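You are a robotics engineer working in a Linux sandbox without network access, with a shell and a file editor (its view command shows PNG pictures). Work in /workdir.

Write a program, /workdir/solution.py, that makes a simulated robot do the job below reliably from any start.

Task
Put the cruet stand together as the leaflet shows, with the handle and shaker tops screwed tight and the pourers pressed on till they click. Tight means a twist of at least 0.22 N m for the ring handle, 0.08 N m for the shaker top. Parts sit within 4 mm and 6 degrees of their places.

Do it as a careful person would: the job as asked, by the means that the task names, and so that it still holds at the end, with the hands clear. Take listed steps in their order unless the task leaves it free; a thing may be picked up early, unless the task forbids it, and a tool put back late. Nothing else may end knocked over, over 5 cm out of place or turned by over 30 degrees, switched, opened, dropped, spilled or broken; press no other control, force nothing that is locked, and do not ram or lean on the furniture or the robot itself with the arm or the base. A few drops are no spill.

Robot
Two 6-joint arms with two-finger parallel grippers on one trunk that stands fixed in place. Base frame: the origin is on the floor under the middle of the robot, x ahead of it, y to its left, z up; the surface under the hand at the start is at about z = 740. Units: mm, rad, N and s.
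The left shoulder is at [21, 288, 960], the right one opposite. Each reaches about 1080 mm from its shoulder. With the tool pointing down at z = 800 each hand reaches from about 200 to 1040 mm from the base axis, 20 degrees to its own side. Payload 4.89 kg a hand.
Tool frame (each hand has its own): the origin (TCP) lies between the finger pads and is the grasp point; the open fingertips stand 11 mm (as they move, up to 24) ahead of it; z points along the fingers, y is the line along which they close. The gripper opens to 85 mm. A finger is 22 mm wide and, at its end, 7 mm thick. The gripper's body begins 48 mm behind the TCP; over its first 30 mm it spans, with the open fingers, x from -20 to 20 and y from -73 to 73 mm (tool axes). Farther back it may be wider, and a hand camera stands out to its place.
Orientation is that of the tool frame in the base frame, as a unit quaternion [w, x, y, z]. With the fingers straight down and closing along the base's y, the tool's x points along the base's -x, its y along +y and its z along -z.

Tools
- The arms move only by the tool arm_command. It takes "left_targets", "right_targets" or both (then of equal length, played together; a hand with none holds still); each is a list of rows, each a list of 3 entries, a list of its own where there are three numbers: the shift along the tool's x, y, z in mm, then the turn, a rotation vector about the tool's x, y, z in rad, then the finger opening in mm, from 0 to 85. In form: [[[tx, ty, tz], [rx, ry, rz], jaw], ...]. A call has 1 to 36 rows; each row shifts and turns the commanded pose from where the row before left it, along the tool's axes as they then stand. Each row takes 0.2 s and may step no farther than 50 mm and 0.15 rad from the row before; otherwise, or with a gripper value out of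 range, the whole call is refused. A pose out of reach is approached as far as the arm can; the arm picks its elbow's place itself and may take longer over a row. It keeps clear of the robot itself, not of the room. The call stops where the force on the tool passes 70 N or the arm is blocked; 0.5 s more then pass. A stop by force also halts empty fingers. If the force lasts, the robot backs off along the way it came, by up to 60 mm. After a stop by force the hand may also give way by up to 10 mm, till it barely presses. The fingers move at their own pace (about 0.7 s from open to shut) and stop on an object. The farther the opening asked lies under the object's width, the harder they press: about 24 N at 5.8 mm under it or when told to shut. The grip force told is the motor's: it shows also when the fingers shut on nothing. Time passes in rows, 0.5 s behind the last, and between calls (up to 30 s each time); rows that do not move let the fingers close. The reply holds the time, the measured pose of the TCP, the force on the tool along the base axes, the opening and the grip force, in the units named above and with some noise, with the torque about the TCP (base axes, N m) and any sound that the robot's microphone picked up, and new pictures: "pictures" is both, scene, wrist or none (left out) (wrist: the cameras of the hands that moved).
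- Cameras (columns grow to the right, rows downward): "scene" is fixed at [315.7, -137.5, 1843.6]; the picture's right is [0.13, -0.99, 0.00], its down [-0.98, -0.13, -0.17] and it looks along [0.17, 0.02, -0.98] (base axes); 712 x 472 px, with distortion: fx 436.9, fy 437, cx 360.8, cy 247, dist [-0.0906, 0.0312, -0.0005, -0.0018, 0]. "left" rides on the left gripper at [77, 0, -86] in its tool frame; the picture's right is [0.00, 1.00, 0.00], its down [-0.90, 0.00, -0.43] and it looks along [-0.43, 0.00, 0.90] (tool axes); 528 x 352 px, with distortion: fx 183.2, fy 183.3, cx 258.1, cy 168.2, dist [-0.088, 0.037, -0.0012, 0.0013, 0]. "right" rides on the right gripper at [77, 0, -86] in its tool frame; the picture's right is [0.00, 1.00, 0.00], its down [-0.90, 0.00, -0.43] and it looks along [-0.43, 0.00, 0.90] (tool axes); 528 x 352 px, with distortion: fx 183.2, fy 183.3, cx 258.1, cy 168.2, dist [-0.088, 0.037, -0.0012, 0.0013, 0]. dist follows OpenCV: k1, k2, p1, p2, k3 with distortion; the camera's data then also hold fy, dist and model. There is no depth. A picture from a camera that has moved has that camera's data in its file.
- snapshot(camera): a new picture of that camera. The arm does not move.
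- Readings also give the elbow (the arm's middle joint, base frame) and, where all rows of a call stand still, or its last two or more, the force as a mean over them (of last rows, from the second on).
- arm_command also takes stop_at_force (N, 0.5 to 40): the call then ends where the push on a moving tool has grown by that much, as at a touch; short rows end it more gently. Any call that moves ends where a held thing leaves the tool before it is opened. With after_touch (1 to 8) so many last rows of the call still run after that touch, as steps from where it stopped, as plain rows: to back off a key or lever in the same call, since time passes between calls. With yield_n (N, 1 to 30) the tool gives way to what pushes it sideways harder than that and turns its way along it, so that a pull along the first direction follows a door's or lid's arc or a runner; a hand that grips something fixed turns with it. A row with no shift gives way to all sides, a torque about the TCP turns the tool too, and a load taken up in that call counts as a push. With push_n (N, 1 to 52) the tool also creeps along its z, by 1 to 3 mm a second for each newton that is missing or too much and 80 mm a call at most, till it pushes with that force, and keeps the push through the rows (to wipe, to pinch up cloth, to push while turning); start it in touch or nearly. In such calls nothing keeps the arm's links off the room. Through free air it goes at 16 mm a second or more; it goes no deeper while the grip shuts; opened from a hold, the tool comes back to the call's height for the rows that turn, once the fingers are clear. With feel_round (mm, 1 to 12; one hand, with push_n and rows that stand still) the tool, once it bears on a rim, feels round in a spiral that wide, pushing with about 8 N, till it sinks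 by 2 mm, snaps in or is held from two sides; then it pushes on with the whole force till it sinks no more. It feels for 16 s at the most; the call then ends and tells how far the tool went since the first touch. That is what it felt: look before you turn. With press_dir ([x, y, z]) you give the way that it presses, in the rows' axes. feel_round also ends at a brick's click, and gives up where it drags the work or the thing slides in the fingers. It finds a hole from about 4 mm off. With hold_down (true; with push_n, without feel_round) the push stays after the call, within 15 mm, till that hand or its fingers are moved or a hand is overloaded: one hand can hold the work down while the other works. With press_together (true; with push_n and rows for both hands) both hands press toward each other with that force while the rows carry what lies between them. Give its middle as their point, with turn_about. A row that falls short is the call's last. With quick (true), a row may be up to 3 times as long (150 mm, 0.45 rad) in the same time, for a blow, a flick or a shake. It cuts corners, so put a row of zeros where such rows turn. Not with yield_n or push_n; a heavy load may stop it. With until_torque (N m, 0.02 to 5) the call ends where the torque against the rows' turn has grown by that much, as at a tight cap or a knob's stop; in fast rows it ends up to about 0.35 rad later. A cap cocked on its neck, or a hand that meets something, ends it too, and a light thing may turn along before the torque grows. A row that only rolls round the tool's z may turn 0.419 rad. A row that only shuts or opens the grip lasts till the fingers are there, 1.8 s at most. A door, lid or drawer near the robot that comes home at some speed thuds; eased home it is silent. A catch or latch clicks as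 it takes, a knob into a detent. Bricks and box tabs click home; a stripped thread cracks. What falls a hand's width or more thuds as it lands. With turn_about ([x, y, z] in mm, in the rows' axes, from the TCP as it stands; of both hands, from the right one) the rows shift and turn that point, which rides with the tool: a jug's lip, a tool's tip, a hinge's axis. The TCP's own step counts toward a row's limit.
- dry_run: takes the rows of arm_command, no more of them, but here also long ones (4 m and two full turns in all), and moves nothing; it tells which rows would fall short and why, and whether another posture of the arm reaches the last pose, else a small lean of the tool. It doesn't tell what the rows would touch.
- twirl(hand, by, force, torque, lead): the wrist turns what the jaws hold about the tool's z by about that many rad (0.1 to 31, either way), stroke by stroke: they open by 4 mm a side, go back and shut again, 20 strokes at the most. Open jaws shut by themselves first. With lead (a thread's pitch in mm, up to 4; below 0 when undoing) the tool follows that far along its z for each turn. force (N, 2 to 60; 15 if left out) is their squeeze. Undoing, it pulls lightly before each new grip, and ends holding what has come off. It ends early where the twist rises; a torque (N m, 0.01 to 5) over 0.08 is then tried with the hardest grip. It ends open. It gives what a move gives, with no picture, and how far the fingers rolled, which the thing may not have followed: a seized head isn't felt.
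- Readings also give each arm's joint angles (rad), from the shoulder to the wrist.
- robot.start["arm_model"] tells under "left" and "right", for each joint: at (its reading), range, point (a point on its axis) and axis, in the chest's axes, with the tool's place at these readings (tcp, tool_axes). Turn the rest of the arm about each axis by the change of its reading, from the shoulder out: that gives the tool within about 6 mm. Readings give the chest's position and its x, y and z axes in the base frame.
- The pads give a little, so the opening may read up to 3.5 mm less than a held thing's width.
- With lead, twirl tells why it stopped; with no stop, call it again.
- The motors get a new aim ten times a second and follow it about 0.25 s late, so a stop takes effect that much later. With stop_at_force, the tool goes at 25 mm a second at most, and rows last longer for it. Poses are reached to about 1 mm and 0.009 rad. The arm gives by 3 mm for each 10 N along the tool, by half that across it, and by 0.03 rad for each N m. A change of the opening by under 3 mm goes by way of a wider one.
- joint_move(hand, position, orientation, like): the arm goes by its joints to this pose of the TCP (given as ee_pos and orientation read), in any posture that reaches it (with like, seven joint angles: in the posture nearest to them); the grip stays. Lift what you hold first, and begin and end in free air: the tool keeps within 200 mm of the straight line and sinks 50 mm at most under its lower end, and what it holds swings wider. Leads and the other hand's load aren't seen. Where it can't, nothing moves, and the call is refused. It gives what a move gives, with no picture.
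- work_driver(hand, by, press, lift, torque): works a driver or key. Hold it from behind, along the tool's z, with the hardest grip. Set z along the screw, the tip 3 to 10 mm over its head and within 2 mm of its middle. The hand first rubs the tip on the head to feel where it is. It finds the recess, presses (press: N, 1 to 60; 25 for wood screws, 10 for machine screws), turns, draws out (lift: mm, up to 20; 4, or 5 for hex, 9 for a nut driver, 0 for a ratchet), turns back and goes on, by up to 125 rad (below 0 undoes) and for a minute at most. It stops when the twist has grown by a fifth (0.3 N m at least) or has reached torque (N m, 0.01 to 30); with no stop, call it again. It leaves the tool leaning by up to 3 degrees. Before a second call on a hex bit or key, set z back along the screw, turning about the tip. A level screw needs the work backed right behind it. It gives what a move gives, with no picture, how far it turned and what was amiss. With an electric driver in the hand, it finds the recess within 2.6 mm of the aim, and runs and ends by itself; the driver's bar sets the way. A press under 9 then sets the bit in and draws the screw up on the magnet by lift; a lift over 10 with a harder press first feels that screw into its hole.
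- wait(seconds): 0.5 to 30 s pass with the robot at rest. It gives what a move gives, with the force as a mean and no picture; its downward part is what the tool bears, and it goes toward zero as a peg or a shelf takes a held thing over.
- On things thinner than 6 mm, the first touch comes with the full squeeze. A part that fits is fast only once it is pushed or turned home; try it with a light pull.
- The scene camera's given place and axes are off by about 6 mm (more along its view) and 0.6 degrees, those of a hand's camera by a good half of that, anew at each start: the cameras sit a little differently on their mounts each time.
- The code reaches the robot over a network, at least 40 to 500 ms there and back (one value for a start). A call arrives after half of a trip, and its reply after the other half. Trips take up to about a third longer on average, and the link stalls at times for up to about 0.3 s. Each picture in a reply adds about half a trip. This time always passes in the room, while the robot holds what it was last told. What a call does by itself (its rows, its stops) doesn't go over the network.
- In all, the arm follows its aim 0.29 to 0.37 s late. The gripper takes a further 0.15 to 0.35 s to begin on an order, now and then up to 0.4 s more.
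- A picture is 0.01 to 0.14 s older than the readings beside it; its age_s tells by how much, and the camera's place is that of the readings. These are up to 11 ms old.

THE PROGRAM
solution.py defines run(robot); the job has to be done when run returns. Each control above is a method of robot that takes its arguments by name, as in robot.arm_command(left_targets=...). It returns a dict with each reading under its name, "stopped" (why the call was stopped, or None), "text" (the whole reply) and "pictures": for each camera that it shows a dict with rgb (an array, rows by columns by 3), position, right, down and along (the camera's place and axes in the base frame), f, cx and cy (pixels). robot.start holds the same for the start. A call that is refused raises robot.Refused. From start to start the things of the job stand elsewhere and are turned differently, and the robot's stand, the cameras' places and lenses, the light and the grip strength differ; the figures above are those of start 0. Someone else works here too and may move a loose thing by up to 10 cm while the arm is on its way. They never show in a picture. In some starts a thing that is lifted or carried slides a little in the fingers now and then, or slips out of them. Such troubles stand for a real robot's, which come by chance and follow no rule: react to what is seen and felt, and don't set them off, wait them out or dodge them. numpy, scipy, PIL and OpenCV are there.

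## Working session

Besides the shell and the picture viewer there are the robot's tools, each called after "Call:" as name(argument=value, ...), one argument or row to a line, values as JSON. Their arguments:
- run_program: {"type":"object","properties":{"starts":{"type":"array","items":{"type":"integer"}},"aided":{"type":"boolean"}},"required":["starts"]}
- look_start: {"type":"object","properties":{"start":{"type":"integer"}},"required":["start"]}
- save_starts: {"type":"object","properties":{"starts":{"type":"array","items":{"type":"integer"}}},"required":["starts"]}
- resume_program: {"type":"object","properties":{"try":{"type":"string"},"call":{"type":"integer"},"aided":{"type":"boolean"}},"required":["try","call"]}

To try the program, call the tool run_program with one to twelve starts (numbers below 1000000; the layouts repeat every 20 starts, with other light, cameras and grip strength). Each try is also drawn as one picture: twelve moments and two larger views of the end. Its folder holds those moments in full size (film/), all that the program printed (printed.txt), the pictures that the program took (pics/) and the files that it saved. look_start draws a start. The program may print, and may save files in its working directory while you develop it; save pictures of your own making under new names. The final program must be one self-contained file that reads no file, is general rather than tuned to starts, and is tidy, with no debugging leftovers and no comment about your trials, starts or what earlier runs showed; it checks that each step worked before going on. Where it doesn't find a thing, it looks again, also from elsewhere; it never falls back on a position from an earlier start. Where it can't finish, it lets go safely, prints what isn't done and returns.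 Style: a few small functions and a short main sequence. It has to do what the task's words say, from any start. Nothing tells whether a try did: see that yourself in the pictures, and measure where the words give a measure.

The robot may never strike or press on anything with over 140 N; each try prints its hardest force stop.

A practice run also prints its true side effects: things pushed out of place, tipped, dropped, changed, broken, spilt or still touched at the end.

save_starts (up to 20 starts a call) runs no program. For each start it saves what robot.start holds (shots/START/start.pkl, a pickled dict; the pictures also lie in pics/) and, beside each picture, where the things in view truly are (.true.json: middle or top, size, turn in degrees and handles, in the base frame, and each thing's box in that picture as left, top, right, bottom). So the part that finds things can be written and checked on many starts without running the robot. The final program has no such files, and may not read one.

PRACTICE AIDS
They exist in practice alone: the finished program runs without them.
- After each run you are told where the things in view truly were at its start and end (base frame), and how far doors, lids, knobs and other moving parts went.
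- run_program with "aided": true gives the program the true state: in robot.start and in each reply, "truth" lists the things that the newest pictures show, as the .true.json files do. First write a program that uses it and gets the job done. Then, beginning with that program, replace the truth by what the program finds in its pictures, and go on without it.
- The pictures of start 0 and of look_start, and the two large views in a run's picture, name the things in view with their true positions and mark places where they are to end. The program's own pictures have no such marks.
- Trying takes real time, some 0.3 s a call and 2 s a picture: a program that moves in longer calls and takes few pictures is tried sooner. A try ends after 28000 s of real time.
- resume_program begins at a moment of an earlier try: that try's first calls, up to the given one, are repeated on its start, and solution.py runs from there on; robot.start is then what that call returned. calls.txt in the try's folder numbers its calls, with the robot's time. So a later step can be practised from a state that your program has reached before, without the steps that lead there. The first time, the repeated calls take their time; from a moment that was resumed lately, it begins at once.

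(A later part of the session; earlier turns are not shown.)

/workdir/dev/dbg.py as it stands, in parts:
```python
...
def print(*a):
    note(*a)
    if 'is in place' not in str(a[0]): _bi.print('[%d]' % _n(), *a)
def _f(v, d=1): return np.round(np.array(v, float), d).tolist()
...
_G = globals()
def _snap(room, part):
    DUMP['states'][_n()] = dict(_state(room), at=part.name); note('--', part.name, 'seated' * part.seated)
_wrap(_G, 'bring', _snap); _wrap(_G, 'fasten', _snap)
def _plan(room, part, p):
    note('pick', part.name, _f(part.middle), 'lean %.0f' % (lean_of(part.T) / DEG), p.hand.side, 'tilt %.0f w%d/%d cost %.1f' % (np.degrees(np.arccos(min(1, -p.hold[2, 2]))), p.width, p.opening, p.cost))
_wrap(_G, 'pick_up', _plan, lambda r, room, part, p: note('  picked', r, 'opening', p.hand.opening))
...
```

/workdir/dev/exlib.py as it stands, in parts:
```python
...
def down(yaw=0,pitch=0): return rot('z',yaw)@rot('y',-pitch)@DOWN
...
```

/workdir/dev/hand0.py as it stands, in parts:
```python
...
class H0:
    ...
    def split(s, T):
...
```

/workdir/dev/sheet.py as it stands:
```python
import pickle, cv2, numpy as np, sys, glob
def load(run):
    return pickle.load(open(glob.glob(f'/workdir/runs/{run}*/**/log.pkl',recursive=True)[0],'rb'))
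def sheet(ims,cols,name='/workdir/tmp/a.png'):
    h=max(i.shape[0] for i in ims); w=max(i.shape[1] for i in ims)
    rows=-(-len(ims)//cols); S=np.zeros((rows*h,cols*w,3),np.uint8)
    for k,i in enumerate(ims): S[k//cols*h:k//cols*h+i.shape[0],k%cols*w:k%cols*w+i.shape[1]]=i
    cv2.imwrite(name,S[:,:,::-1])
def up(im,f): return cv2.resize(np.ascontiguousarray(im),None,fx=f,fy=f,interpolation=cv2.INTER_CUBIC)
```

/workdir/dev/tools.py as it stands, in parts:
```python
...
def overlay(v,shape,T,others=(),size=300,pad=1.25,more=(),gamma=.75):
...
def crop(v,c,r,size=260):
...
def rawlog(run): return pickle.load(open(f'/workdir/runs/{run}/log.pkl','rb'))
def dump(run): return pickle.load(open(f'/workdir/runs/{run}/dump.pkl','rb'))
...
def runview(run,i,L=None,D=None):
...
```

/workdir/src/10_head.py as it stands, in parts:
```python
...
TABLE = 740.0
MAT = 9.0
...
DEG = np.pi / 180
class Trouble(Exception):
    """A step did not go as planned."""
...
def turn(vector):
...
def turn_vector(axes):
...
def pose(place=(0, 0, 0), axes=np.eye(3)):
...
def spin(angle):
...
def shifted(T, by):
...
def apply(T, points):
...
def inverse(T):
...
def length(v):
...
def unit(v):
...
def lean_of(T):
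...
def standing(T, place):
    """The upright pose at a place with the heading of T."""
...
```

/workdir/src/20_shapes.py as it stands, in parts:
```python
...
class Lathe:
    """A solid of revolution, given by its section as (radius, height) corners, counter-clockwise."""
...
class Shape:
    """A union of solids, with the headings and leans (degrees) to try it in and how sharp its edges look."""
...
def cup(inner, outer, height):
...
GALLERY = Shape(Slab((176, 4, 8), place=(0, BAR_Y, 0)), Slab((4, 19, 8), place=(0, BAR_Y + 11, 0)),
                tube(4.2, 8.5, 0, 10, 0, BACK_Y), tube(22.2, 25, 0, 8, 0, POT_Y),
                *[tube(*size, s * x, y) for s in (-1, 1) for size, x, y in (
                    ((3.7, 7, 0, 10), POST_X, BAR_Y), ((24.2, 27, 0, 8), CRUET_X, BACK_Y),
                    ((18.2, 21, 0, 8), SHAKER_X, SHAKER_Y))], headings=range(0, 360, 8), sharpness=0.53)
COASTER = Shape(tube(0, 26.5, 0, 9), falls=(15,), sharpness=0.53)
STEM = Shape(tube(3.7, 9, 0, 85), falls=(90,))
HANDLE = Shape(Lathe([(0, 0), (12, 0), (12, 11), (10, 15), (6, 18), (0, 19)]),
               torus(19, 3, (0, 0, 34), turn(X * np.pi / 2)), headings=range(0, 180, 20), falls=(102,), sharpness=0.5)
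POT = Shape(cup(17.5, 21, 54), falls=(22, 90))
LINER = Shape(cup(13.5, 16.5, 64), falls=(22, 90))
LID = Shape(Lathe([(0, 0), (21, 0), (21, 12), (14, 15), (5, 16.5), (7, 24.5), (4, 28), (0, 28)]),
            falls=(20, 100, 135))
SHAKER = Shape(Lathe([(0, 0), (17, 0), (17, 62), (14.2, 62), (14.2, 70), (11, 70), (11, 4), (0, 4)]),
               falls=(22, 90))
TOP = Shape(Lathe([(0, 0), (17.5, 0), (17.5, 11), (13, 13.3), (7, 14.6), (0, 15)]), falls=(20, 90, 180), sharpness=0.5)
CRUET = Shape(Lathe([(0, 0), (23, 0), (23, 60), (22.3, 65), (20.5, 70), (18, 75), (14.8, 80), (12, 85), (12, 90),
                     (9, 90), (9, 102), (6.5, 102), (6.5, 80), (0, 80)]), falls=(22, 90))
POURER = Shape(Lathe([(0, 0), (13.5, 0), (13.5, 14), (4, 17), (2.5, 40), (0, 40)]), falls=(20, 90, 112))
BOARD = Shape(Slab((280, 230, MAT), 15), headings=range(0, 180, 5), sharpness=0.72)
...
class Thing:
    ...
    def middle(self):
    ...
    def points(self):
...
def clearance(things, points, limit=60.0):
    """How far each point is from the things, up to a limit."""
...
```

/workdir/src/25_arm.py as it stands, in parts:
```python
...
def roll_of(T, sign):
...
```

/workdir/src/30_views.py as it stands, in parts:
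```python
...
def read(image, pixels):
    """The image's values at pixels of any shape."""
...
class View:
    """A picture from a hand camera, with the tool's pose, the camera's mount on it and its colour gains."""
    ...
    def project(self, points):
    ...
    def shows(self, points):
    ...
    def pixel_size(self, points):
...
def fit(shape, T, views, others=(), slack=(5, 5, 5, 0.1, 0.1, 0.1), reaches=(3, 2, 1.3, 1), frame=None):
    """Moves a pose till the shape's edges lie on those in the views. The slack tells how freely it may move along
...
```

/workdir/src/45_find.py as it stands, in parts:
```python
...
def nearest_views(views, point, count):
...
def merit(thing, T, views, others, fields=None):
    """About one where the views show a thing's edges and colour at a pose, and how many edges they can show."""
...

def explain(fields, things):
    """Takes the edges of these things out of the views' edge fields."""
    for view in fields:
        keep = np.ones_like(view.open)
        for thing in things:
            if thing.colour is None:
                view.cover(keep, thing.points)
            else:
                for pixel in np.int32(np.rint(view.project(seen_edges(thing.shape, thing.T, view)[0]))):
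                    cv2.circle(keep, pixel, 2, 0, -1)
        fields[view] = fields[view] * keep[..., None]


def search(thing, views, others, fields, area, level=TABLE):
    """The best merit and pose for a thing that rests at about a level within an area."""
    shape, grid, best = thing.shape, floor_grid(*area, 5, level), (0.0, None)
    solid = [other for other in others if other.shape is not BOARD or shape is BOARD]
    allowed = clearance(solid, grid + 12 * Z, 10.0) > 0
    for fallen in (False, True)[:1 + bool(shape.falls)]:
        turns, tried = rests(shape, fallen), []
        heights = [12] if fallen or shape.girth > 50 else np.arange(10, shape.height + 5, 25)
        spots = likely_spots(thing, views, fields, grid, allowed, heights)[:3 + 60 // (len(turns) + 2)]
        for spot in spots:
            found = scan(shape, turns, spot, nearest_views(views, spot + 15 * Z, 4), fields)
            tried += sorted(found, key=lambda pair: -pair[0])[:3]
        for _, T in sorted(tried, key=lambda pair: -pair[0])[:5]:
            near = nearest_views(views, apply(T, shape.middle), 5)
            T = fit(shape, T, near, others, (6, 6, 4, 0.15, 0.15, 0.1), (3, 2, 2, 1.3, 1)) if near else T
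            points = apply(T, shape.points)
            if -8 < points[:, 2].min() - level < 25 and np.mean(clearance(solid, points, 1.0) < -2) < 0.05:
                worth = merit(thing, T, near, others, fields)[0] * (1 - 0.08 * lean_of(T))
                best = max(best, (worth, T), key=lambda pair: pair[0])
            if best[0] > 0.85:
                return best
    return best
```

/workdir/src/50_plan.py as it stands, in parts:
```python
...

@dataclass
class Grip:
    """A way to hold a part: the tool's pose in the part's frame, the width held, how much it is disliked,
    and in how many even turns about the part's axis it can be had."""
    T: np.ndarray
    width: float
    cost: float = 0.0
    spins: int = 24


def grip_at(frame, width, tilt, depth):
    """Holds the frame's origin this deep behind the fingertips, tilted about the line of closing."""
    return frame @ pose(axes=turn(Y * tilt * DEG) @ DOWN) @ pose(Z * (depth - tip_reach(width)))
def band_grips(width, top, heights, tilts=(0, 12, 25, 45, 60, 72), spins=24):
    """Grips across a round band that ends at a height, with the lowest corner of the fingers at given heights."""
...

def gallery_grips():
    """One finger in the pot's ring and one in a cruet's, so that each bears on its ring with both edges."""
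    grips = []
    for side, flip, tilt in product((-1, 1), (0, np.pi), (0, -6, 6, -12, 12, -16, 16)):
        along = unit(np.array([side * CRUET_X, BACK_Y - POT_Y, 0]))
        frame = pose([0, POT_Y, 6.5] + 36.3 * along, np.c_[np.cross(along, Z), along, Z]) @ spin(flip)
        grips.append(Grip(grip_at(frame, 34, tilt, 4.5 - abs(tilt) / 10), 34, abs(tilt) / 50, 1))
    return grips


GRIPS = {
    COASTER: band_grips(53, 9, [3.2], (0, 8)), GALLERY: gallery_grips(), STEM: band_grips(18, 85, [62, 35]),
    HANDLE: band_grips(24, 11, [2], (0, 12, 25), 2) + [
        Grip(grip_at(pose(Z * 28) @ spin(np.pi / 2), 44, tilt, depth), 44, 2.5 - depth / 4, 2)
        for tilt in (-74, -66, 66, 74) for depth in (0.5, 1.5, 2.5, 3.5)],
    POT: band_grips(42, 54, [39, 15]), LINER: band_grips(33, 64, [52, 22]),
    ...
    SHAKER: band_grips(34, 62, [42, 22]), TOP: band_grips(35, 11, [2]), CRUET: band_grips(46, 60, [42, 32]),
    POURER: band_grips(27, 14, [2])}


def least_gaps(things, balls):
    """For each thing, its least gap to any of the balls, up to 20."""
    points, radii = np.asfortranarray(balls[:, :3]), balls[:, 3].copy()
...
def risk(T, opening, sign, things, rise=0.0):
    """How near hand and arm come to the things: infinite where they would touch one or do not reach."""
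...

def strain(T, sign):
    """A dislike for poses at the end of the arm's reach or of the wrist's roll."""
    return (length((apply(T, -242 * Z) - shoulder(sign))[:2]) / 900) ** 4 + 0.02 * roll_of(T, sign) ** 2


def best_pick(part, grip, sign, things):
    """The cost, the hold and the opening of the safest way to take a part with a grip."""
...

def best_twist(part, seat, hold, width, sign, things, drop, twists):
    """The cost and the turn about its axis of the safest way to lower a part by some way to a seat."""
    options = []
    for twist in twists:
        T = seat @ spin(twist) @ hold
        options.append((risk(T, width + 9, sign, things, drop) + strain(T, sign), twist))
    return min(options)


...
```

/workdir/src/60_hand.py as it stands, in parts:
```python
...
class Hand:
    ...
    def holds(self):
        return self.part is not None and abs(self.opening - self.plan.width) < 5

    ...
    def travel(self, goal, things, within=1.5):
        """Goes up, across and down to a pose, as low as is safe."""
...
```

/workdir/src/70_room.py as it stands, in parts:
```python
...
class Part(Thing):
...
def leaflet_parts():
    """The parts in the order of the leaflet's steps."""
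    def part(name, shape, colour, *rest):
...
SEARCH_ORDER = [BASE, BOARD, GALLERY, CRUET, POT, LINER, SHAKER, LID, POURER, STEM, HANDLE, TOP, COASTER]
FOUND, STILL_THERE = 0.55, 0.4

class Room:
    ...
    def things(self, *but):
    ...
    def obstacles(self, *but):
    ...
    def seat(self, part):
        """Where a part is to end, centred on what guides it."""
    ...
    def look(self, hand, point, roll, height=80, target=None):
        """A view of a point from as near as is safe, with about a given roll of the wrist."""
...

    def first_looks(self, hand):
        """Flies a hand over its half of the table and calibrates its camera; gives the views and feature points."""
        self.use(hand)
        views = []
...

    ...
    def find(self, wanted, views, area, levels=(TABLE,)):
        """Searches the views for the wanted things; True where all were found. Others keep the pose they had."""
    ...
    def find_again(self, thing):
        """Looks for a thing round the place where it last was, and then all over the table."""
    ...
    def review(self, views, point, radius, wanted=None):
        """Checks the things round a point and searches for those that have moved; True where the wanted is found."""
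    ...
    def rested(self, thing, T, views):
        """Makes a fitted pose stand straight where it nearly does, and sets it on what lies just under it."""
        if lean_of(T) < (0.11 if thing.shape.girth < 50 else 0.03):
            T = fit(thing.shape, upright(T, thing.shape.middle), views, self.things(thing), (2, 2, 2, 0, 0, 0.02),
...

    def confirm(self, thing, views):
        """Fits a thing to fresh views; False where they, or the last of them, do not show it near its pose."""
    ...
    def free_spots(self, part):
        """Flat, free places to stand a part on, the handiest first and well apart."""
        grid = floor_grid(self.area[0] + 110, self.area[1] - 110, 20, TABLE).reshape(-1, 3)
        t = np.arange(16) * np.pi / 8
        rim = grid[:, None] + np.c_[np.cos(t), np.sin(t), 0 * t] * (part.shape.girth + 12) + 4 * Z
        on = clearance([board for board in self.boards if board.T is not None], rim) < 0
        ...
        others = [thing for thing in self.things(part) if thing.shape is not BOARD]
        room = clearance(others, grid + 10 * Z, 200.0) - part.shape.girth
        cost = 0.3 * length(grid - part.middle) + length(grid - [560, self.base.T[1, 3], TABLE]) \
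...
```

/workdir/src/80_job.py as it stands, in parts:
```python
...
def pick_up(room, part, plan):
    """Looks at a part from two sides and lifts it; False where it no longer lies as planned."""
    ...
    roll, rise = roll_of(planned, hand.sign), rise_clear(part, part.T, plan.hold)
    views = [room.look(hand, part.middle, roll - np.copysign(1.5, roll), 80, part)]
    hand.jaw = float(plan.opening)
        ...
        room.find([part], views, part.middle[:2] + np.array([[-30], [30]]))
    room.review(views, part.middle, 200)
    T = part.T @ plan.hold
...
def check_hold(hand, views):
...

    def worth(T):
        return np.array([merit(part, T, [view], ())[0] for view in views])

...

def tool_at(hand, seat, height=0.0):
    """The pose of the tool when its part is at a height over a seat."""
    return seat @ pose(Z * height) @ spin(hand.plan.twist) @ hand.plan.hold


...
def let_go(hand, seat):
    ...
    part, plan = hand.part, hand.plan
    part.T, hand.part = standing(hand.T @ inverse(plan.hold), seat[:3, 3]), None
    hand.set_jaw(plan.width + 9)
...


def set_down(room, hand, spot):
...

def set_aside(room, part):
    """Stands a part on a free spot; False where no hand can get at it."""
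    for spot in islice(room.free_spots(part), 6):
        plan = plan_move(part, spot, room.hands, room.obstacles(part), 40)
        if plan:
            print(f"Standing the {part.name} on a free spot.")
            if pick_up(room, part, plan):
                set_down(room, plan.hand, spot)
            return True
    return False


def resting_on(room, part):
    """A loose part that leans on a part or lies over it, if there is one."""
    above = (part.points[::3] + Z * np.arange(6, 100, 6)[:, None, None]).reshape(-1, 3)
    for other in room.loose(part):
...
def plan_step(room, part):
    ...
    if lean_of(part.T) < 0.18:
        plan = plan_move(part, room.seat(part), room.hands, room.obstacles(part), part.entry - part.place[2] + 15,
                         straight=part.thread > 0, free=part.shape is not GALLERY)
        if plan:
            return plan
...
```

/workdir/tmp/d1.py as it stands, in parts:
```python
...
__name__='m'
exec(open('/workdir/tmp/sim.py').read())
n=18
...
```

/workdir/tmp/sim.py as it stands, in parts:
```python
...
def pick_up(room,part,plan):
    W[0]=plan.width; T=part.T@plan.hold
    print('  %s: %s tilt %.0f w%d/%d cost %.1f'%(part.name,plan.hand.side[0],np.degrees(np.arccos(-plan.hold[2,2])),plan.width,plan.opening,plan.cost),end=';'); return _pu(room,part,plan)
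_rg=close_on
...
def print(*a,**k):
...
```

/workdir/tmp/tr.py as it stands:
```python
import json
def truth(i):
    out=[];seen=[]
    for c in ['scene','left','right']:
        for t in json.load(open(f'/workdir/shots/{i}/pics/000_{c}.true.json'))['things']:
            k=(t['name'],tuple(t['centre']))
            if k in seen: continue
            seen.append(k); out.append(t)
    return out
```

View /workdir/tmp/a.png

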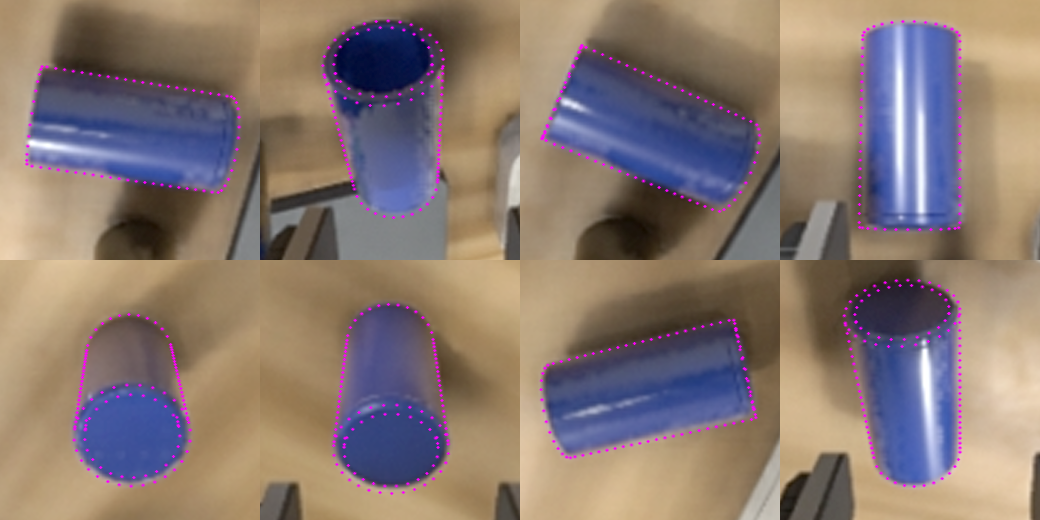

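```bash
cd /workdir; cat > tmp/d11.py <<'E'
exec(open('/workdir/dev/tools.py').read())
def flip(sh,T): return T@pose(sh.middle,turn(X*np.pi))@pose(-sh.middle)
C=[]
for run in ('019_start9','019_start3','019_start0','018_start2'):
    L=rawlog(run); D=dump(run)
    for n,name,T in D['fits']:
        if name in ('liner','pot'):
            sh=LINER if name=='liner' else POT
            tt=[t for t in L[n][2]['truth'] if name in t['name'].split()[-1] and length(t['centre']-apply(T,sh.middle))<6]
            if not tt: continue
            ks=[k for k in range(n-6,n+1) if L[k][2]['pictures']][-2:]
            for k in ks: C.append((run[4:],n,name,tt[0]['tilt'],T,runview(run,k,L,D)))
ims=[]
for run,n,name,tilt,T,v in C:
    sh=LINER if name=='liner' else POT
    for e,t in enumerate((T,flip(sh,T))):
        c=apply(t,Z*sh.height); cos=unit(v.eye-c)@t[:3,2]
        if cos>.3 and v.shows(c[None])[0]:
            a=np.arange(24)*np.pi/12; ring=np.c_[np.cos(a),np.sin(a),0*a]
            g=lambda r:read(v.tint,v.project(apply(t,ring*r+Z*sh.height)))[:,2]
            rim=g(sh.girth-1.7); inn=np.array([g(r) for r in np.linspace(2,sh.girth-6,4)])
            s='%s %d %s t%d e%d cos%.2f d%.2f ad%.2f sd%.2f'%(run,n,name,tilt,e,cos,np.median(rim)-np.median(inn),np.median(abs(rim-inn[-1])),inn.std()); print(s)
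            ims.append(crop(v,c,26,100))
sheet(ims,10)
E
python3 tmp/d11.py
```

```text
start9 216 pot t0 e0 cos0.88 d0.83 ad0.93 sd0.20
start9 216 pot t0 e0 cos0.76 d1.17 ad1.12 sd0.09
start9 237 liner t90 e0 cos0.69 d0.87 ad0.86 sd0.13
start9 277 liner t90 e0 cos0.56 d0.34 ad0.25 sd0.12
start9 298 liner t180 e0 cos0.87 d0.10 ad0.12 sd0.04
start9 298 liner t180 e0 cos0.76 d0.29 ad0.20 sd0.08
start3 253 pot t0 e0 cos0.87 d0.72 ad0.85 sd0.24
start3 253 pot t0 e0 cos0.60 d1.26 ad1.13 sd0.14
start3 277 liner t0 e0 cos0.85 d0.78 ad0.94 sd0.22
start3 277 liner t0 e0 cos0.85 d1.04 ad1.04 sd0.13
start0 208 pot t0 e0 cos0.88 d1.10 ad0.98 sd0.11
start0 208 pot t0 e0 cos0.78 d1.46 ad1.33 sd0.09
start0 229 liner t0 e0 cos0.88 d0.83 ad1.04 sd0.22
start0 229 liner t0 e0 cos0.78 d0.76 ad0.86 sd0.12
start2 370 pot t0 e0 cos0.88 d0.56 ad0.49 sd0.21
start2 370 pot t0 e0 cos0.77 d0.85 ad0.90 sd0.08
start2 422 liner t0 e0 cos0.87 d1.26 ad1.26 sd0.10
start2 422 liner t0 e0 cos0.77 d1.23 ad1.16 sd0.17
```

View /workdir/tmp/a.png

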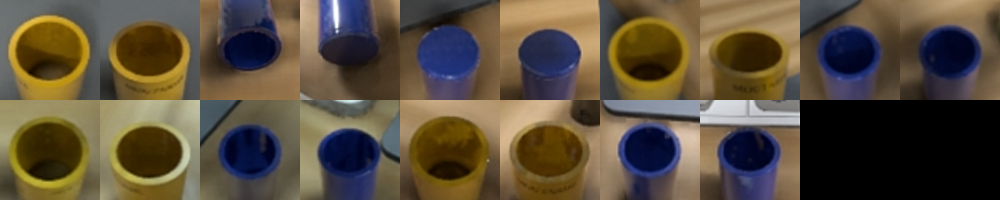

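```bash
cd /workdir; cat > tmp/d8.py <<'E'
exec(open('/workdir/dev/tools.py').read())
P={p.name:p for p in leaflet_parts()}
cases=[]
for run in sys.argv[1:]:
    L=rawlog(run); D=dump(run)
    for n,name,T in D['fits']:
        if not name.startswith('before'): continue
        p=P[name[7:]]; m=max(k for k in range(n) if L[k][2]['pictures'])
        vs=[runview(run,k,L,D) for k in (m,n)]
        c=apply(T,p.shape.middle); t=min(L[n][2]['truth'],key=lambda t:length(np.array(t['centre'])-c))
        if (length(t['centre']-c)>8 and 'top' not in name) or t['tilt']>20: continue
        cases.append((run[4:]+' %d'%n,p.name,inverse(vs[1].tool)@T,c-t['centre'],[(v.picture,v.opening,inverse(v.tool)@v.T,next(iter(D['states'].values()))['hands'][v.side=='right'][1]) for v in vs]))
pickle.dump(cases,open('tmp/held.pkl','wb')); print(len(cases))
E
python3 tmp/d8.py 019_start0 019_start9 019_start3; cat > tmp/d9.py <<'E'
exec(open('/workdir/dev/tools.py').read())
P={p.name:p for p in leaflet_parts()}
ims=[]
for tag,name,B0,err,vv in pickle.load(open('tmp/held.pkl','rb')):
    p=P[name]; vs=[View(a,np.eye(4),o,m,np.array(g)) for a,o,m,g in vv]; out=''
    up=B0[:3,2]; F=pose(Z*14,np.c_[np.cross(Y,up),Y,up])
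    w=lambda T:np.mean([merit(p,T,[v],())[0] for v in vs])
    for a in (0,-.13,.13):
        B=F@pose(axes=turn(Y*a))@inverse(F)@B0
        T=fit(p.shape,B,vs,(),(.15,.3,4,.002,.05,.002),(5,3,2,1.3,1),F)
        out+=' | %4.1f %4.1f w%.2f'%((apply(T,p.shape.middle)-apply(B0,p.shape.middle))@up,turn_vector(T[:3,:3]@B0[:3,:3].T)[1]/DEG,w(T))
    if 'handle' in name or tag=='start0 58': ims+=[overlay(vs[1],p.shape,B0,size=250,pad=1.0)]
    print('%-10s %-9s %4.1f w%.2f'%(tag[5:],name[:9],-err[2] if length(err)<8 else 99,w(B0)),out)
sheet(ims,4)
E
python3 tmp/d9.py
```

```text
46
0 58       left coas -0.2 w0.45  | -1.5  0.5 w0.64 | -5.3 -9.6 w0.65 | -1.2  2.1 w0.61
0 78       right coa -0.2 w0.44  | -1.0  1.2 w0.56 | -5.4 -10.3 w0.60 | -0.9  2.1 w0.57
0 102      gallery   -0.0 w1.10  |  0.8 -0.2 w1.30 |  0.8 -0.2 w1.30 |  0.8 -0.2 w1.30
0 124      stem      -0.4 w0.63  | -1.8 -0.2 w0.73 | -1.9 -0.5 w0.72 | -2.9  3.8 w0.55
0 146      ring hand  0.2 w0.52  | -2.4  0.1 w0.70 | -2.0 -2.6 w0.72 | -3.0  2.8 w0.73
0 217      pot        0.3 w0.97  | -0.3 -0.4 w1.01 | -0.3 -0.6 w1.01 | -0.3 -0.2 w1.01
0 237      liner     -0.2 w1.05  | -0.6 -0.7 w1.07 | -0.6 -0.9 w1.06 | -0.6 -0.4 w1.07
0 260      lid        0.1 w0.79  | -0.5 -0.0 w0.78 | -0.6 -1.2 w0.78 | -0.2  1.6 w0.78
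0 280      salt shak -0.0 w0.78  | -0.8  0.5 w0.79 | -0.6  0.3 w0.79 | -1.1  0.8 w0.78
0 301      pepper sh  0.9 w0.57  | -0.5 -4.6 w0.75 | -0.5 -5.2 w0.75 | -0.7 -3.0 w0.67
0 323      pepper sh  0.1 w0.75  | -1.8  0.2 w0.85 | -1.5 -5.7 w0.63 | -2.3  0.4 w0.85
0 348      salt top   1.1 w1.01  |  0.4  1.1 w1.02 |  0.2 -1.0 w1.00 |  0.7  2.9 w1.00
0 410      pepper to 99.0 w1.03  |  0.8  0.8 w1.12 |  0.5 -1.7 w1.07 |  1.2  3.2 w1.09
0 473      green cru -0.2 w0.65  |  1.7 -0.3 w0.72 |  0.3 -1.8 w0.73 |  1.7 -0.1 w0.72
0 492      red cruet  0.3 w0.44  |  1.0 -1.7 w0.55 |  1.7 -2.6 w0.55 |  2.2 -0.3 w0.50
0 513      green pou -0.4 w0.76  | -0.6  0.8 w0.76 | -0.4 -0.6 w0.73 | -1.1  2.1 w0.78
0 533      red poure  0.0 w0.67  | -0.6  0.3 w0.70 | -0.3 -1.2 w0.70 | -1.0  1.4 w0.70
9 58       left coas -0.2 w0.46  |  0.3  2.3 w0.49 | -4.2 -9.2 w0.50 |  0.6  3.2 w0.47
9 82       right coa -0.0 w0.40  |  0.6  1.7 w0.40 | -3.6 -9.5 w0.42 |  0.8  2.5 w0.40
9 103      gallery   -0.4 w1.03  |  1.2 -0.5 w1.24 |  1.2 -0.5 w1.24 |  1.2 -0.5 w1.24
9 124      stem       0.2 w0.87  | -0.4 -0.4 w0.92 | -0.4 -0.7 w0.92 | -1.2  2.7 w0.80
9 146      ring hand -0.1 w1.10  | -0.6 -1.0 w1.21 | -0.1 -3.4 w1.20 | -1.3  4.0 w1.28
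9 224      pot       -0.4 w1.05  | -0.1 -0.3 w1.07 | -0.0 -0.5 w1.07 | -0.0 -0.1 w1.07
9 332      lid       -0.1 w0.69  |  0.1 -0.0 w0.69 | -0.0 -1.5 w0.72 |  0.4  1.5 w0.69
9 353      salt shak -0.2 w0.75  |  0.5  0.2 w0.83 |  0.6 -0.0 w0.83 |  0.3  0.4 w0.83
9 374      pepper sh -0.0 w0.90  | -0.8 -0.1 w0.87 | -0.8 -0.4 w0.88 | -1.1  0.2 w0.88
9 396      salt top   0.4 w0.91  |  0.7  0.8 w0.94 |  0.4 -1.6 w0.90 |  0.9  2.7 w0.99
9 464      pepper to 99.0 w1.10  |  0.5 -0.0 w1.16 |  0.1 -3.0 w1.09 |  1.2  2.8 w1.12
9 527      green cru  0.1 w0.91  |  0.4  0.0 w1.01 |  0.2 -0.6 w0.90 | -0.5  4.7 w0.52
3 55       left coas  0.8 w0.55  |  0.2  2.7 w0.63 | -4.5 -8.9 w0.55 |  0.4  3.4 w0.63
3 77       left coas -0.0 w0.55  | -0.1  1.5 w0.59 | -4.6 -9.8 w0.63 |  0.0  2.2 w0.60
3 105      right coa -0.6 w0.31  |  0.3  2.9 w0.33 | -4.7 -9.2 w0.27 |  0.4  3.5 w0.33
3 122      right coa -0.3 w0.62  | -0.1  1.8 w0.68 | -4.5 -9.4 w0.65 |  0.1  2.9 w0.71
3 145      gallery   -0.8 w1.03  |  0.5  0.0 w1.18 |  0.5 -0.0 w1.18 |  0.5  0.0 w1.18
3 167      stem      -0.4 w0.69  | -1.9 -0.3 w0.78 | -0.7 -3.7 w0.78 | -3.2  6.1 w0.55
3 191      ring hand -0.2 w0.87  | -1.8  2.4 w1.02 | -1.7 -2.9 w1.01 | -2.4  4.7 w1.04
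3 262      pot        0.8 w1.09  |  0.1 -1.6 w1.18 |  0.2 -2.0 w1.17 |  0.1 -1.4 w1.18
3 285      liner      0.4 w1.00  | -1.2 -0.6 w1.06 |  0.2 -5.4 w0.88 | -1.3 -0.3 w1.05
3 309      lid        1.7 w0.54  |  0.2  0.8 w0.57 | -0.1 -0.7 w0.55 |  0.7  2.7 w0.53
3 330      salt shak -3.7 w0.43  | -4.1  0.8 w0.79 | -3.8  0.5 w0.78 | -4.6  1.0 w0.80
3 355      pepper sh -0.0 w0.68  |  0.1 -0.5 w0.69 | -3.3 -2.7 w0.71 | -0.0 -0.2 w0.70
3 382      salt top   0.9 w1.09  | -0.2  0.3 w1.06 | -0.2 -1.2 w1.05 | -0.1  1.7 w1.07
3 449      pepper to 99.0 w1.04  | -0.5  0.5 w1.06 | -0.5 -1.0 w1.04 | -0.4  2.0 w1.06
3 538      green cru -1.2 w0.94  | -0.6 -4.5 w1.00 | -0.8 -5.9 w0.99 | -0.3 -3.0 w1.04
3 559      green cru -0.0 w0.72  |  0.3 -1.0 w0.72 |  0.2 -1.3 w0.71 |  0.6 -0.2 w0.73
3 585      red cruet -0.5 w0.76  |  0.6 -2.1 w0.89 |  0.6 -2.2 w0.89 |  1.1 -1.1 w0.89
```

View /workdir/tmp/a.png

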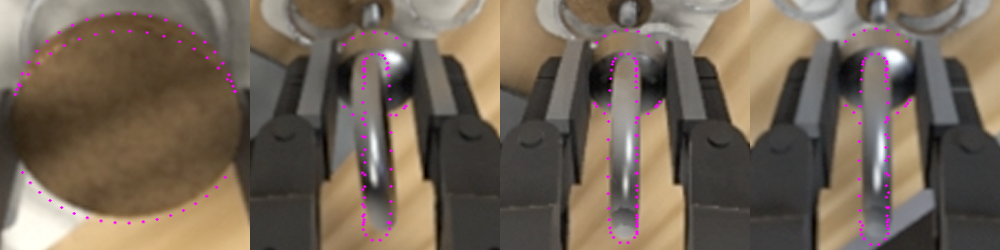

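```bash
cd /workdir; cat > dev/ed.py <<'E'
def sub(f,a,b):
    s=open(f).read(); assert s.count(a)==1,(f,a,s.count(a)); open(f,'w').write(s.replace(a,b))
def cut(f,a,b,new):
    s=open(f).read(); i=s.index(a); j=s.index(b,i) if b else len(s); open(f,'w').write(s[:i]+new+s[j:])
E
python3 - <<'E'
exec(open('dev/ed.py').read())
f='src/20_shapes.py'
sub(f,"cup(17.5, 21, 54), falls=(22, 90))","cup(17.5, 21, 54), falls=(22, 90, 180))")
sub(f,"cup(13.5, 16.5, 64), falls=(22, 90))","cup(13.5, 16.5, 64), falls=(22, 90, 180))")
sub(f,"""LID = Shape(Lathe([(0, 0), (21, 0), (21, 12), (14, 15), (5, 16.5), (7, 24.5), (4, 28), (0, 28)]),
""","""LID = Shape(Lathe([(0, 8), (17.3, 8), (17.3, 0), (21, 0), (21, 12), (14, 15), (5, 16.5), (7, 24.5), (4, 28), (0, 28)]),
""")
sub(f,"""(11, 70), (11, 4), (0, 4)]),
               falls=(22, 90))""","""(11, 70), (11, 4), (0, 4)]),
               falls=(22, 90, 180))""")
sub(f,"TOP = Shape(Lathe([(0, 0), (17.5, 0), (17.5, 11), (13, 13.3), (7, 14.6), (0, 15)]), falls=(20, 90, 180), sharpness=0.5)",
"""TOP = Shape(Lathe([(0, 8), (14.8, 8), (14.8, 0), (17.5, 0), (17.5, 11), (13, 13.3), (7, 14.6), (0, 15)]),
            falls=(20, 90, 180), sharpness=0.5)""")
sub(f,"POURER = Shape(Lathe([(0, 0), (13.5, 0), (13.5, 14), (4, 17), (2.5, 40), (0, 40)]), falls=(20, 90, 112))",
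"""POURER = Shape(Lathe([(0, 10), (9.8, 10), (9.8, 0), (13.5, 0), (13.5, 14), (4, 17), (2.5, 40), (0, 40)]),
               falls=(20, 90, 108))""")
f='src/45_find.py'
sub(f,"def explain(",'''def flipped(shape, T):
    return T @ pose(shape.middle, turn(X * np.pi)) @ pose(-shape.middle)


def hollowness(shape, T, views):
    """Above zero where near views show the mouth of a cup as darker than its rim, as a closed end is not."""
    t = np.arange(24) * np.pi / 12
    mouth, ring = apply(T, Z * shape.height), np.c_[np.cos(t), np.sin(t), 0 * t] @ T[:3, :3].T
    total = 0.0
    for view in views:
        if unit(view.eye - mouth) @ T[:3, 2] > 0.4 and view.shows(mouth[None])[0] and view.pixel_size(mouth) < 1.4:
            rim, inside = (np.median(read(view.tint, view.project(mouth + radius * ring))[:, 2])
                           for radius in (shape.girth - 2, shape.girth / 2.5))
            total += rim - inside - 0.38
    return total


def right_way_round(thing, T, views, others):
    """A fitted pose, or the same end for end where the views speak for that."""
    shape = thing.shape
    if shape not in (POT, LINER) and (lean_of(T) < 1 or shape in (STEM, COASTER, GALLERY)):
        return T
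    other = fit(shape, flipped(shape, T), views, others)
    if shape in (POT, LINER):
        return other if hollowness(shape, other, views) > hollowness(shape, T, views) else T
    return max(T, other, key=lambda T: merit(thing, T, views, others)[0])


def explain(''')
sub(f,'''    allowed = clearance(solid, grid + 12 * Z, 10.0) > 0
''','''    allowed = clearance(solid, grid + 12 * Z, 10.0) > 0
    if level > TABLE:
        allowed &= clearance(solid, grid, 30.0) < 30
''')
cut(f,"        for _, T in sorted(tried","            if best[0] > 0.85",'''        last = [thing.T] * (thing.T is not None and not fallen)
        for T in last + [T for _, T in sorted(tried, key=lambda pair: -pair[0])[:5]]:
            near = nearest_views(views, apply(T, shape.middle), 5)
            T = fit(shape, T, near, others, (6, 6, 4, 0.15, 0.15, 0.1), (3, 2, 2, 1.3, 1)) if near else T
            if could_rest(apply(T, shape.points), solid):
                worth = merit(thing, T, near, others, fields)[0] * (1 - 0.08 * min(lean_of(T), 2))
                best = max(best, (worth, T), key=lambda pair: pair[0])
''')
sub(f,"def search(",'''def could_rest(points, others):
    """Whether a thing with these points neither floats nor sticks in the table or in another thing."""
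    low, gaps = points[:, 2].min() - TABLE, clearance(others, points, 10.0)
    return low > -8 and (low < MAT + 8 or gaps.min() < 5) and np.mean(gaps < -2) < 0.05


def search(''')
f='src/70_room.py'
sub(f,'''        if lean_of(T) < (0.11''','''        T = right_way_round(thing, T, views, self.things(thing))
        if lean_of(T) < (0.11''')
sub(f,'"""Makes a fitted pose stand straight where it nearly does, and sets it on what lies just under it."""','"""Puts a fitted pose the right way round, straight where it nearly is, and on what lies just under it."""')
sub(f,"FOUND, STILL_THERE = 0.55, 0.4","STILL_THERE, FOUND, SURE = 0.4, 0.55, 0.8")
sub(f,'''    def first_looks(''','''    def look_at_ends(self, hand, part):
        """Slanting views of the two ends of a part that lies."""
        views = []
        for along in np.outer([1, -1], unit(part.T[:3, 2] * (X + Y))):
            point = part.middle + along * (part.shape.height / 2 + 35)
            with suppress(Trouble):
                views.append(self.look(hand, point, roll_of(pose(point, np.c_[along, np.cross(along, Z), -Z]), hand.sign)))
        return views

    def first_looks(''')
f='src/50_plan.py'
cut(f,"def gallery_grips","def gallery_grips",'''def side_grips(width, height, spins=24):
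    """Grips for a part that lies or is upside down, which serve only to lay it elsewhere."""
    return [Grip(grip_at(pose(Z * height), width, side * tilt, depth), width, 0.3 * (depth < 7), spins)
            for tilt in (90, 110, 135, 150) for side in (-1, 1) for depth in (7, 3)]


''')
sub(f,'''    POURER: band_grips(27, 14, [2])}
''','''    POURER: band_grips(27, 14, [2])}
SIDE_GRIPS = {STEM: side_grips(18, 42), HANDLE: side_grips(24, 6, 2), POT: side_grips(42, 20), LID: side_grips(42, 5),
              LINER: side_grips(33, 25), SHAKER: side_grips(34, 25), TOP: side_grips(35, 5), CRUET: side_grips(46, 35),
              POURER: side_grips(27, 7)}
''')
cut(f,"@dataclass\nclass Plan","def strain",'''@dataclass
class Plan:
    """Which hand takes a part, how, how far open, and in what attitude and at what heading it sets it down."""
    hand: object
    grip: Grip
    hold: np.ndarray
    opening: float
    attitude: np.ndarray
    twist: float = 0.0


''')
cut(f,"def best_twist","",'''def laid(part, hold):
    """The pose over a spot in which a held part lies on its side with the fingers level."""
    lean = lean_of(part.T) if 1.2 < lean_of(part.T) < 2.5 else np.pi / 2
    axes = min((turn(hold[:3, 1] * side * lean) for side in (-1, 1)), key=lambda axes: axes[2] @ hold[:3, 2])
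    return pose([*-(axes @ part.shape.middle)[:2], -(part.shape.points @ axes[2]).min()], axes)


def best_twist(plan, seat, things, drop, free=True):
    """The cost and the heading of the safest way to lower a part by some way to a seat."""
    options = []
    for twist in np.arange(24 if free else 1) * np.pi / 12:
        T, sign = seat @ spin(twist) @ plan.attitude @ plan.hold, plan.hand.sign
        options.append((risk(T, plan.grip.width + 9, sign, things, drop) + strain(T, sign), twist))
    return min(options)


def plan_move(part, seat, hands, things, drop, grips, lay=False, free=True):
    """The best plan to stand or lay a part on a seat with one of the grips, or None; free is to any heading."""
    best, least = None, np.inf
    for grip, hand in product(sorted(grips, key=lambda grip: grip.cost), hands):
        cost = grip.cost + hand.shyness + 0.3 * sum((old.hand is hand) + (old.grip is grip) for old in part.tried)
        if cost + 0.8 < least:
            picking, hold, opening = best_pick(part, grip, hand.sign, things)
            if cost + picking + 0.3 < least:
                plan = Plan(hand, grip, hold, opening, laid(part, hold) if lay else np.eye(4))
                placing, plan.twist = best_twist(plan, seat, things, drop, free)
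                if cost + picking + placing < least:
                    best, least = plan, cost + picking + placing
    return best
''')
import re
for f in ('src/60_hand.py','src/80_job.py'):
    s=open(f).read(); s=s.replace('plan.width','plan.grip.width'); open(f,'w').write(s)
f='src/80_job.py'
cut(f,"    views = [room.look(hand, part.middle, roll","    room.review(",'''    views = room.look_at_ends(hand, part) if 1 < lean_of(part.T) < 2.5 else []
    views.append(room.look(hand, part.middle, roll - np.copysign(1.5, roll), 80, part))
    hand.jaw = float(plan.opening)
    hand.travel(shifted(planned, Z * rise), room.obstacles(), 3)
    views.append(hand.view())
    if not room.confirm(part, views):
        print(f"The {part.name} is not where it was seen; looking for it.")
        room.find_again(part)
        return False
    if merit(part, part.T, views, room.things(part))[0] < SURE:
        room.find([part], views, part.middle[:2] + np.array([[-45], [45]]))
''')
cut(f,"\n    def worth(T):","def tool_at",'''    T = fit(part.shape, believed, views, (), (0.15, 0.3, 4, 0.002, 0.05, 0.002), (5, 3, 2, 1.3, 1), pads)
    gains = [merit(part, T, [view], ())[0] - merit(part, believed, [view], ())[0] for view in views]
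    slid = length(apply(T, part.shape.points) - apply(believed, part.shape.points)).mean()
    if slid > 2 and min(gains) > 0.12 and np.mean(gains) > 0.24:
        print(f"The {part.name} has slid in the fingers.")
        hand.plan.hold = inverse(T)


''')
sub(f,"spin(hand.plan.twist) @ hand.plan.hold","spin(hand.plan.twist) @ hand.plan.attitude @ hand.plan.hold")
sub(f,"standing(hand.T @ inverse(plan.hold), seat[:3, 3]), None","standing(hand.T @ inverse(plan.attitude @ plan.hold), seat[:3, 3]) @ plan.attitude, None")
cut(f,"def set_aside","def resting_on",'''def set_aside(room, part):
    """Stands a part on a free spot, or else lays it there; False where no hand can get at it."""
    ways = [False] + [True] * (lean_of(part.T) > 1 and part.shape in SIDE_GRIPS)
    for lay, spot in product(ways, islice(room.free_spots(part), 4)):
        grips = GRIPS[part.shape] + (SIDE_GRIPS[part.shape] if lay else [])
        plan = plan_move(part, spot, room.hands, room.obstacles(part), 40, grips, lay)
        if plan:
            print(f"{'Laying' if lay else 'Standing'} the {part.name} on a free spot.")
            if pick_up(room, part, plan):
                set_down(room, plan.hand, spot)
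            return True
    return False


''')
sub(f,'''        plan = plan_move(part, room.seat(part), room.hands, room.obstacles(part), part.entry - part.place[2] + 15,
                         straight=part.thread > 0, free=part.shape is not GALLERY)
''','''        grips = [grip for grip in GRIPS[part.shape] if not part.thread or grip.T[2, 2] < -0.999]
        plan = plan_move(part, room.seat(part), room.hands, room.obstacles(part), part.entry - part.place[2] + 15,
                         grips, free=part.shape is not GALLERY)
''')
sub(f,'''best_twist(hand.part, spot, hand.plan.hold, hand.plan.grip.width, hand.sign,
                                               room.obstacles(), 40, np.arange(24) * np.pi / 12)''','''best_twist(hand.plan, spot, room.obstacles(), 40)''')
sub('src/70_room.py',"(part.shape.girth + 12) + 4 * Z","(radius + 12) + 4 * Z")
sub('src/70_room.py',"200.0) - part.shape.girth","200.0) - radius")
sub('src/70_room.py',"        t = np.arange(16) * np.pi / 8\n        rim","        t, radius = np.arange(16) * np.pi / 8, max(part.shape.girth, part.shape.height / 2)\n        rim")
sub('dev/dbg.py',"'tilt %.0f w%d/%d cost %.1f' % (np.degrees(np.arccos(min(1, -p.hold[2, 2]))), p.width, p.opening, p.cost))","'tilt %.0f w%d/%d' % (np.degrees(np.arccos(min(1, -p.hold[2, 2]))), p.grip.width, p.opening))")
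sub('dev/dbg.py',"def _snap(room, part):\n","_T0 = _tm.time()\ndef _snap(room, part):\n    if _tm.time() - _T0 > 2300: raise Trouble('dev time cap')\n")
sub('dev/dbg.py',"    if 'is in place' not in str(a[0]): _bi","    if 'dev time cap' in str(a[0]): raise SystemError('dev time cap')\n    if 'is in place' not in str(a[0]): _bi")
s=open('tmp/sim.py').read().replace('plan.width','plan.grip.width').replace(' cost %.1f','').replace(',plan.cost)',')'); open('tmp/sim.py','w').write(s)
E
cat > tmp/d12.py <<'E'
exec(open('/workdir/dev/tools.py').read())
P={p.name:p for p in leaflet_parts()}
for run in ('019_start9','019_start3','019_start0'):
    L=rawlog(run); D=dump(run)
    for n,name,T in D['fits']:
        if name in P and (name in('liner','pot') or lean_of(T)>1) and n<560:
            p=P[name]; sh=p.shape
            ks=[k for k in range(n-6,n+1) if L[k][2]['pictures']][-2:]; vs=[runview(run,k,L,D) for k in ks]
            G=fit(sh,flipped(sh,T),vs)
            print(run[4:],n,name,'%.0f'%(lean_of(T)/DEG),[round(float(hollowness(sh,t,vs) if name in('liner','pot') else merit(p,t,vs,())[0]),2) for t in (T,G)])
    V=[runview(run,k,L,D) for k in range(1,42) if L[k][2]['pictures']]; st=D['states'][41]
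    for name,k in (('pot',8),('liner',9)):
        T=np.array(st['T'][k]); sh=P[name].shape; vs=nearest_views(V,apply(T,sh.middle),5)
        print('  survey',name,hollowness(sh,T,vs),hollowness(sh,fit(sh,flipped(sh,T),vs),vs))
E
python3 tmp/d12.py
```

```text
start9 216 pot 0 [1.21, 0.0]
start9 237 liner 89 [0.51, 0.0]
start9 242 liner 90 [0.0, 0.0]
start9 258 liner 0 [-0.53, 0.0]
start9 277 liner 87 [-0.14, 0.0]
start9 298 liner 0 [-0.49, 0.0]
start9 451 red cruet 88 [1.23, 0.53]
start9 518 red cruet 98 [-0.0, 0.04]
start9 540 red cruet 84 [0.47, 0.39]
  survey pot 0.0 0.0
  survey liner 0.0 0.0
start3 253 pot 0 [1.22, 0.0]
start3 277 liner 0 [0.91, 0.0]
start3 525 green cruet 89 [1.05, 0.46]
start3 529 green cruet 89 [1.09, 0.5]
  survey pot 2.0740113 0.0
  survey liner 0.92371666 0.0
start0 208 pot 0 [1.77, 0.0]
start0 229 liner 0 [0.72, 0.0]
start0 293 pepper shaker 91 [0.71, 0.73]
  survey pot 0.0 0.0
  survey liner 0.0 0.0
```

```bash
cd /workdir; ls; wc -l src/*.py; cat mk.sh; ls dev tmp | head -100
```

```text
__pycache__
dev
mk.sh
pics
runs
shots
solution.py
src
start0
tmp
   91 src/10_head.py
  228 src/20_shapes.py
   57 src/25_arm.py
  156 src/30_views.py
  112 src/40_calib.py
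  129 src/45_find.py
  155 src/50_plan.py
  117 src/60_hand.py
  281 src/70_room.py
  368 src/80_job.py
 1694 total
#!/bin/bash
# mk.sh file...: solution.py from the sources plus dev files
cat src/*.py "$@" dev/rec.py > solution.py; python3 -m py_compile solution.py
dev:
cal0.py
dbg.py
ed.py
ex1.py
ex10.py
ex11.py
ex12.py
ex2.py
ex3.py
ex4.py
ex5.py
ex6.py
ex7.py
ex8.py
ex9.py
exlib.py
geo.py
hand0.py
rec.py
res.py
sheet.py
tools.py

tmp:
a.png
b.png
c1.py
c2.py
cal.pkl
d1.py
d10.py
d11.py
d12.py
d2.py
d3.py
d4.py
d5.py
d6.py
d7.py
d8.py
d9.py
f1.py
g0.png
g1.png
g2.png
g3.png
g4.png
held.pkl
k.py
k2.py
m1.py
o0.txt
o1.py
o2.txt
oa.txt
ob.txt
par.sh
r1.py
room0.pkl
room14.pkl
room18.pkl
room2.pkl
room3.pkl
room9.pkl
sim.py
t1.py
t2.py
t3.py
t4.py
tr.py
tr.sh
v1.py
```

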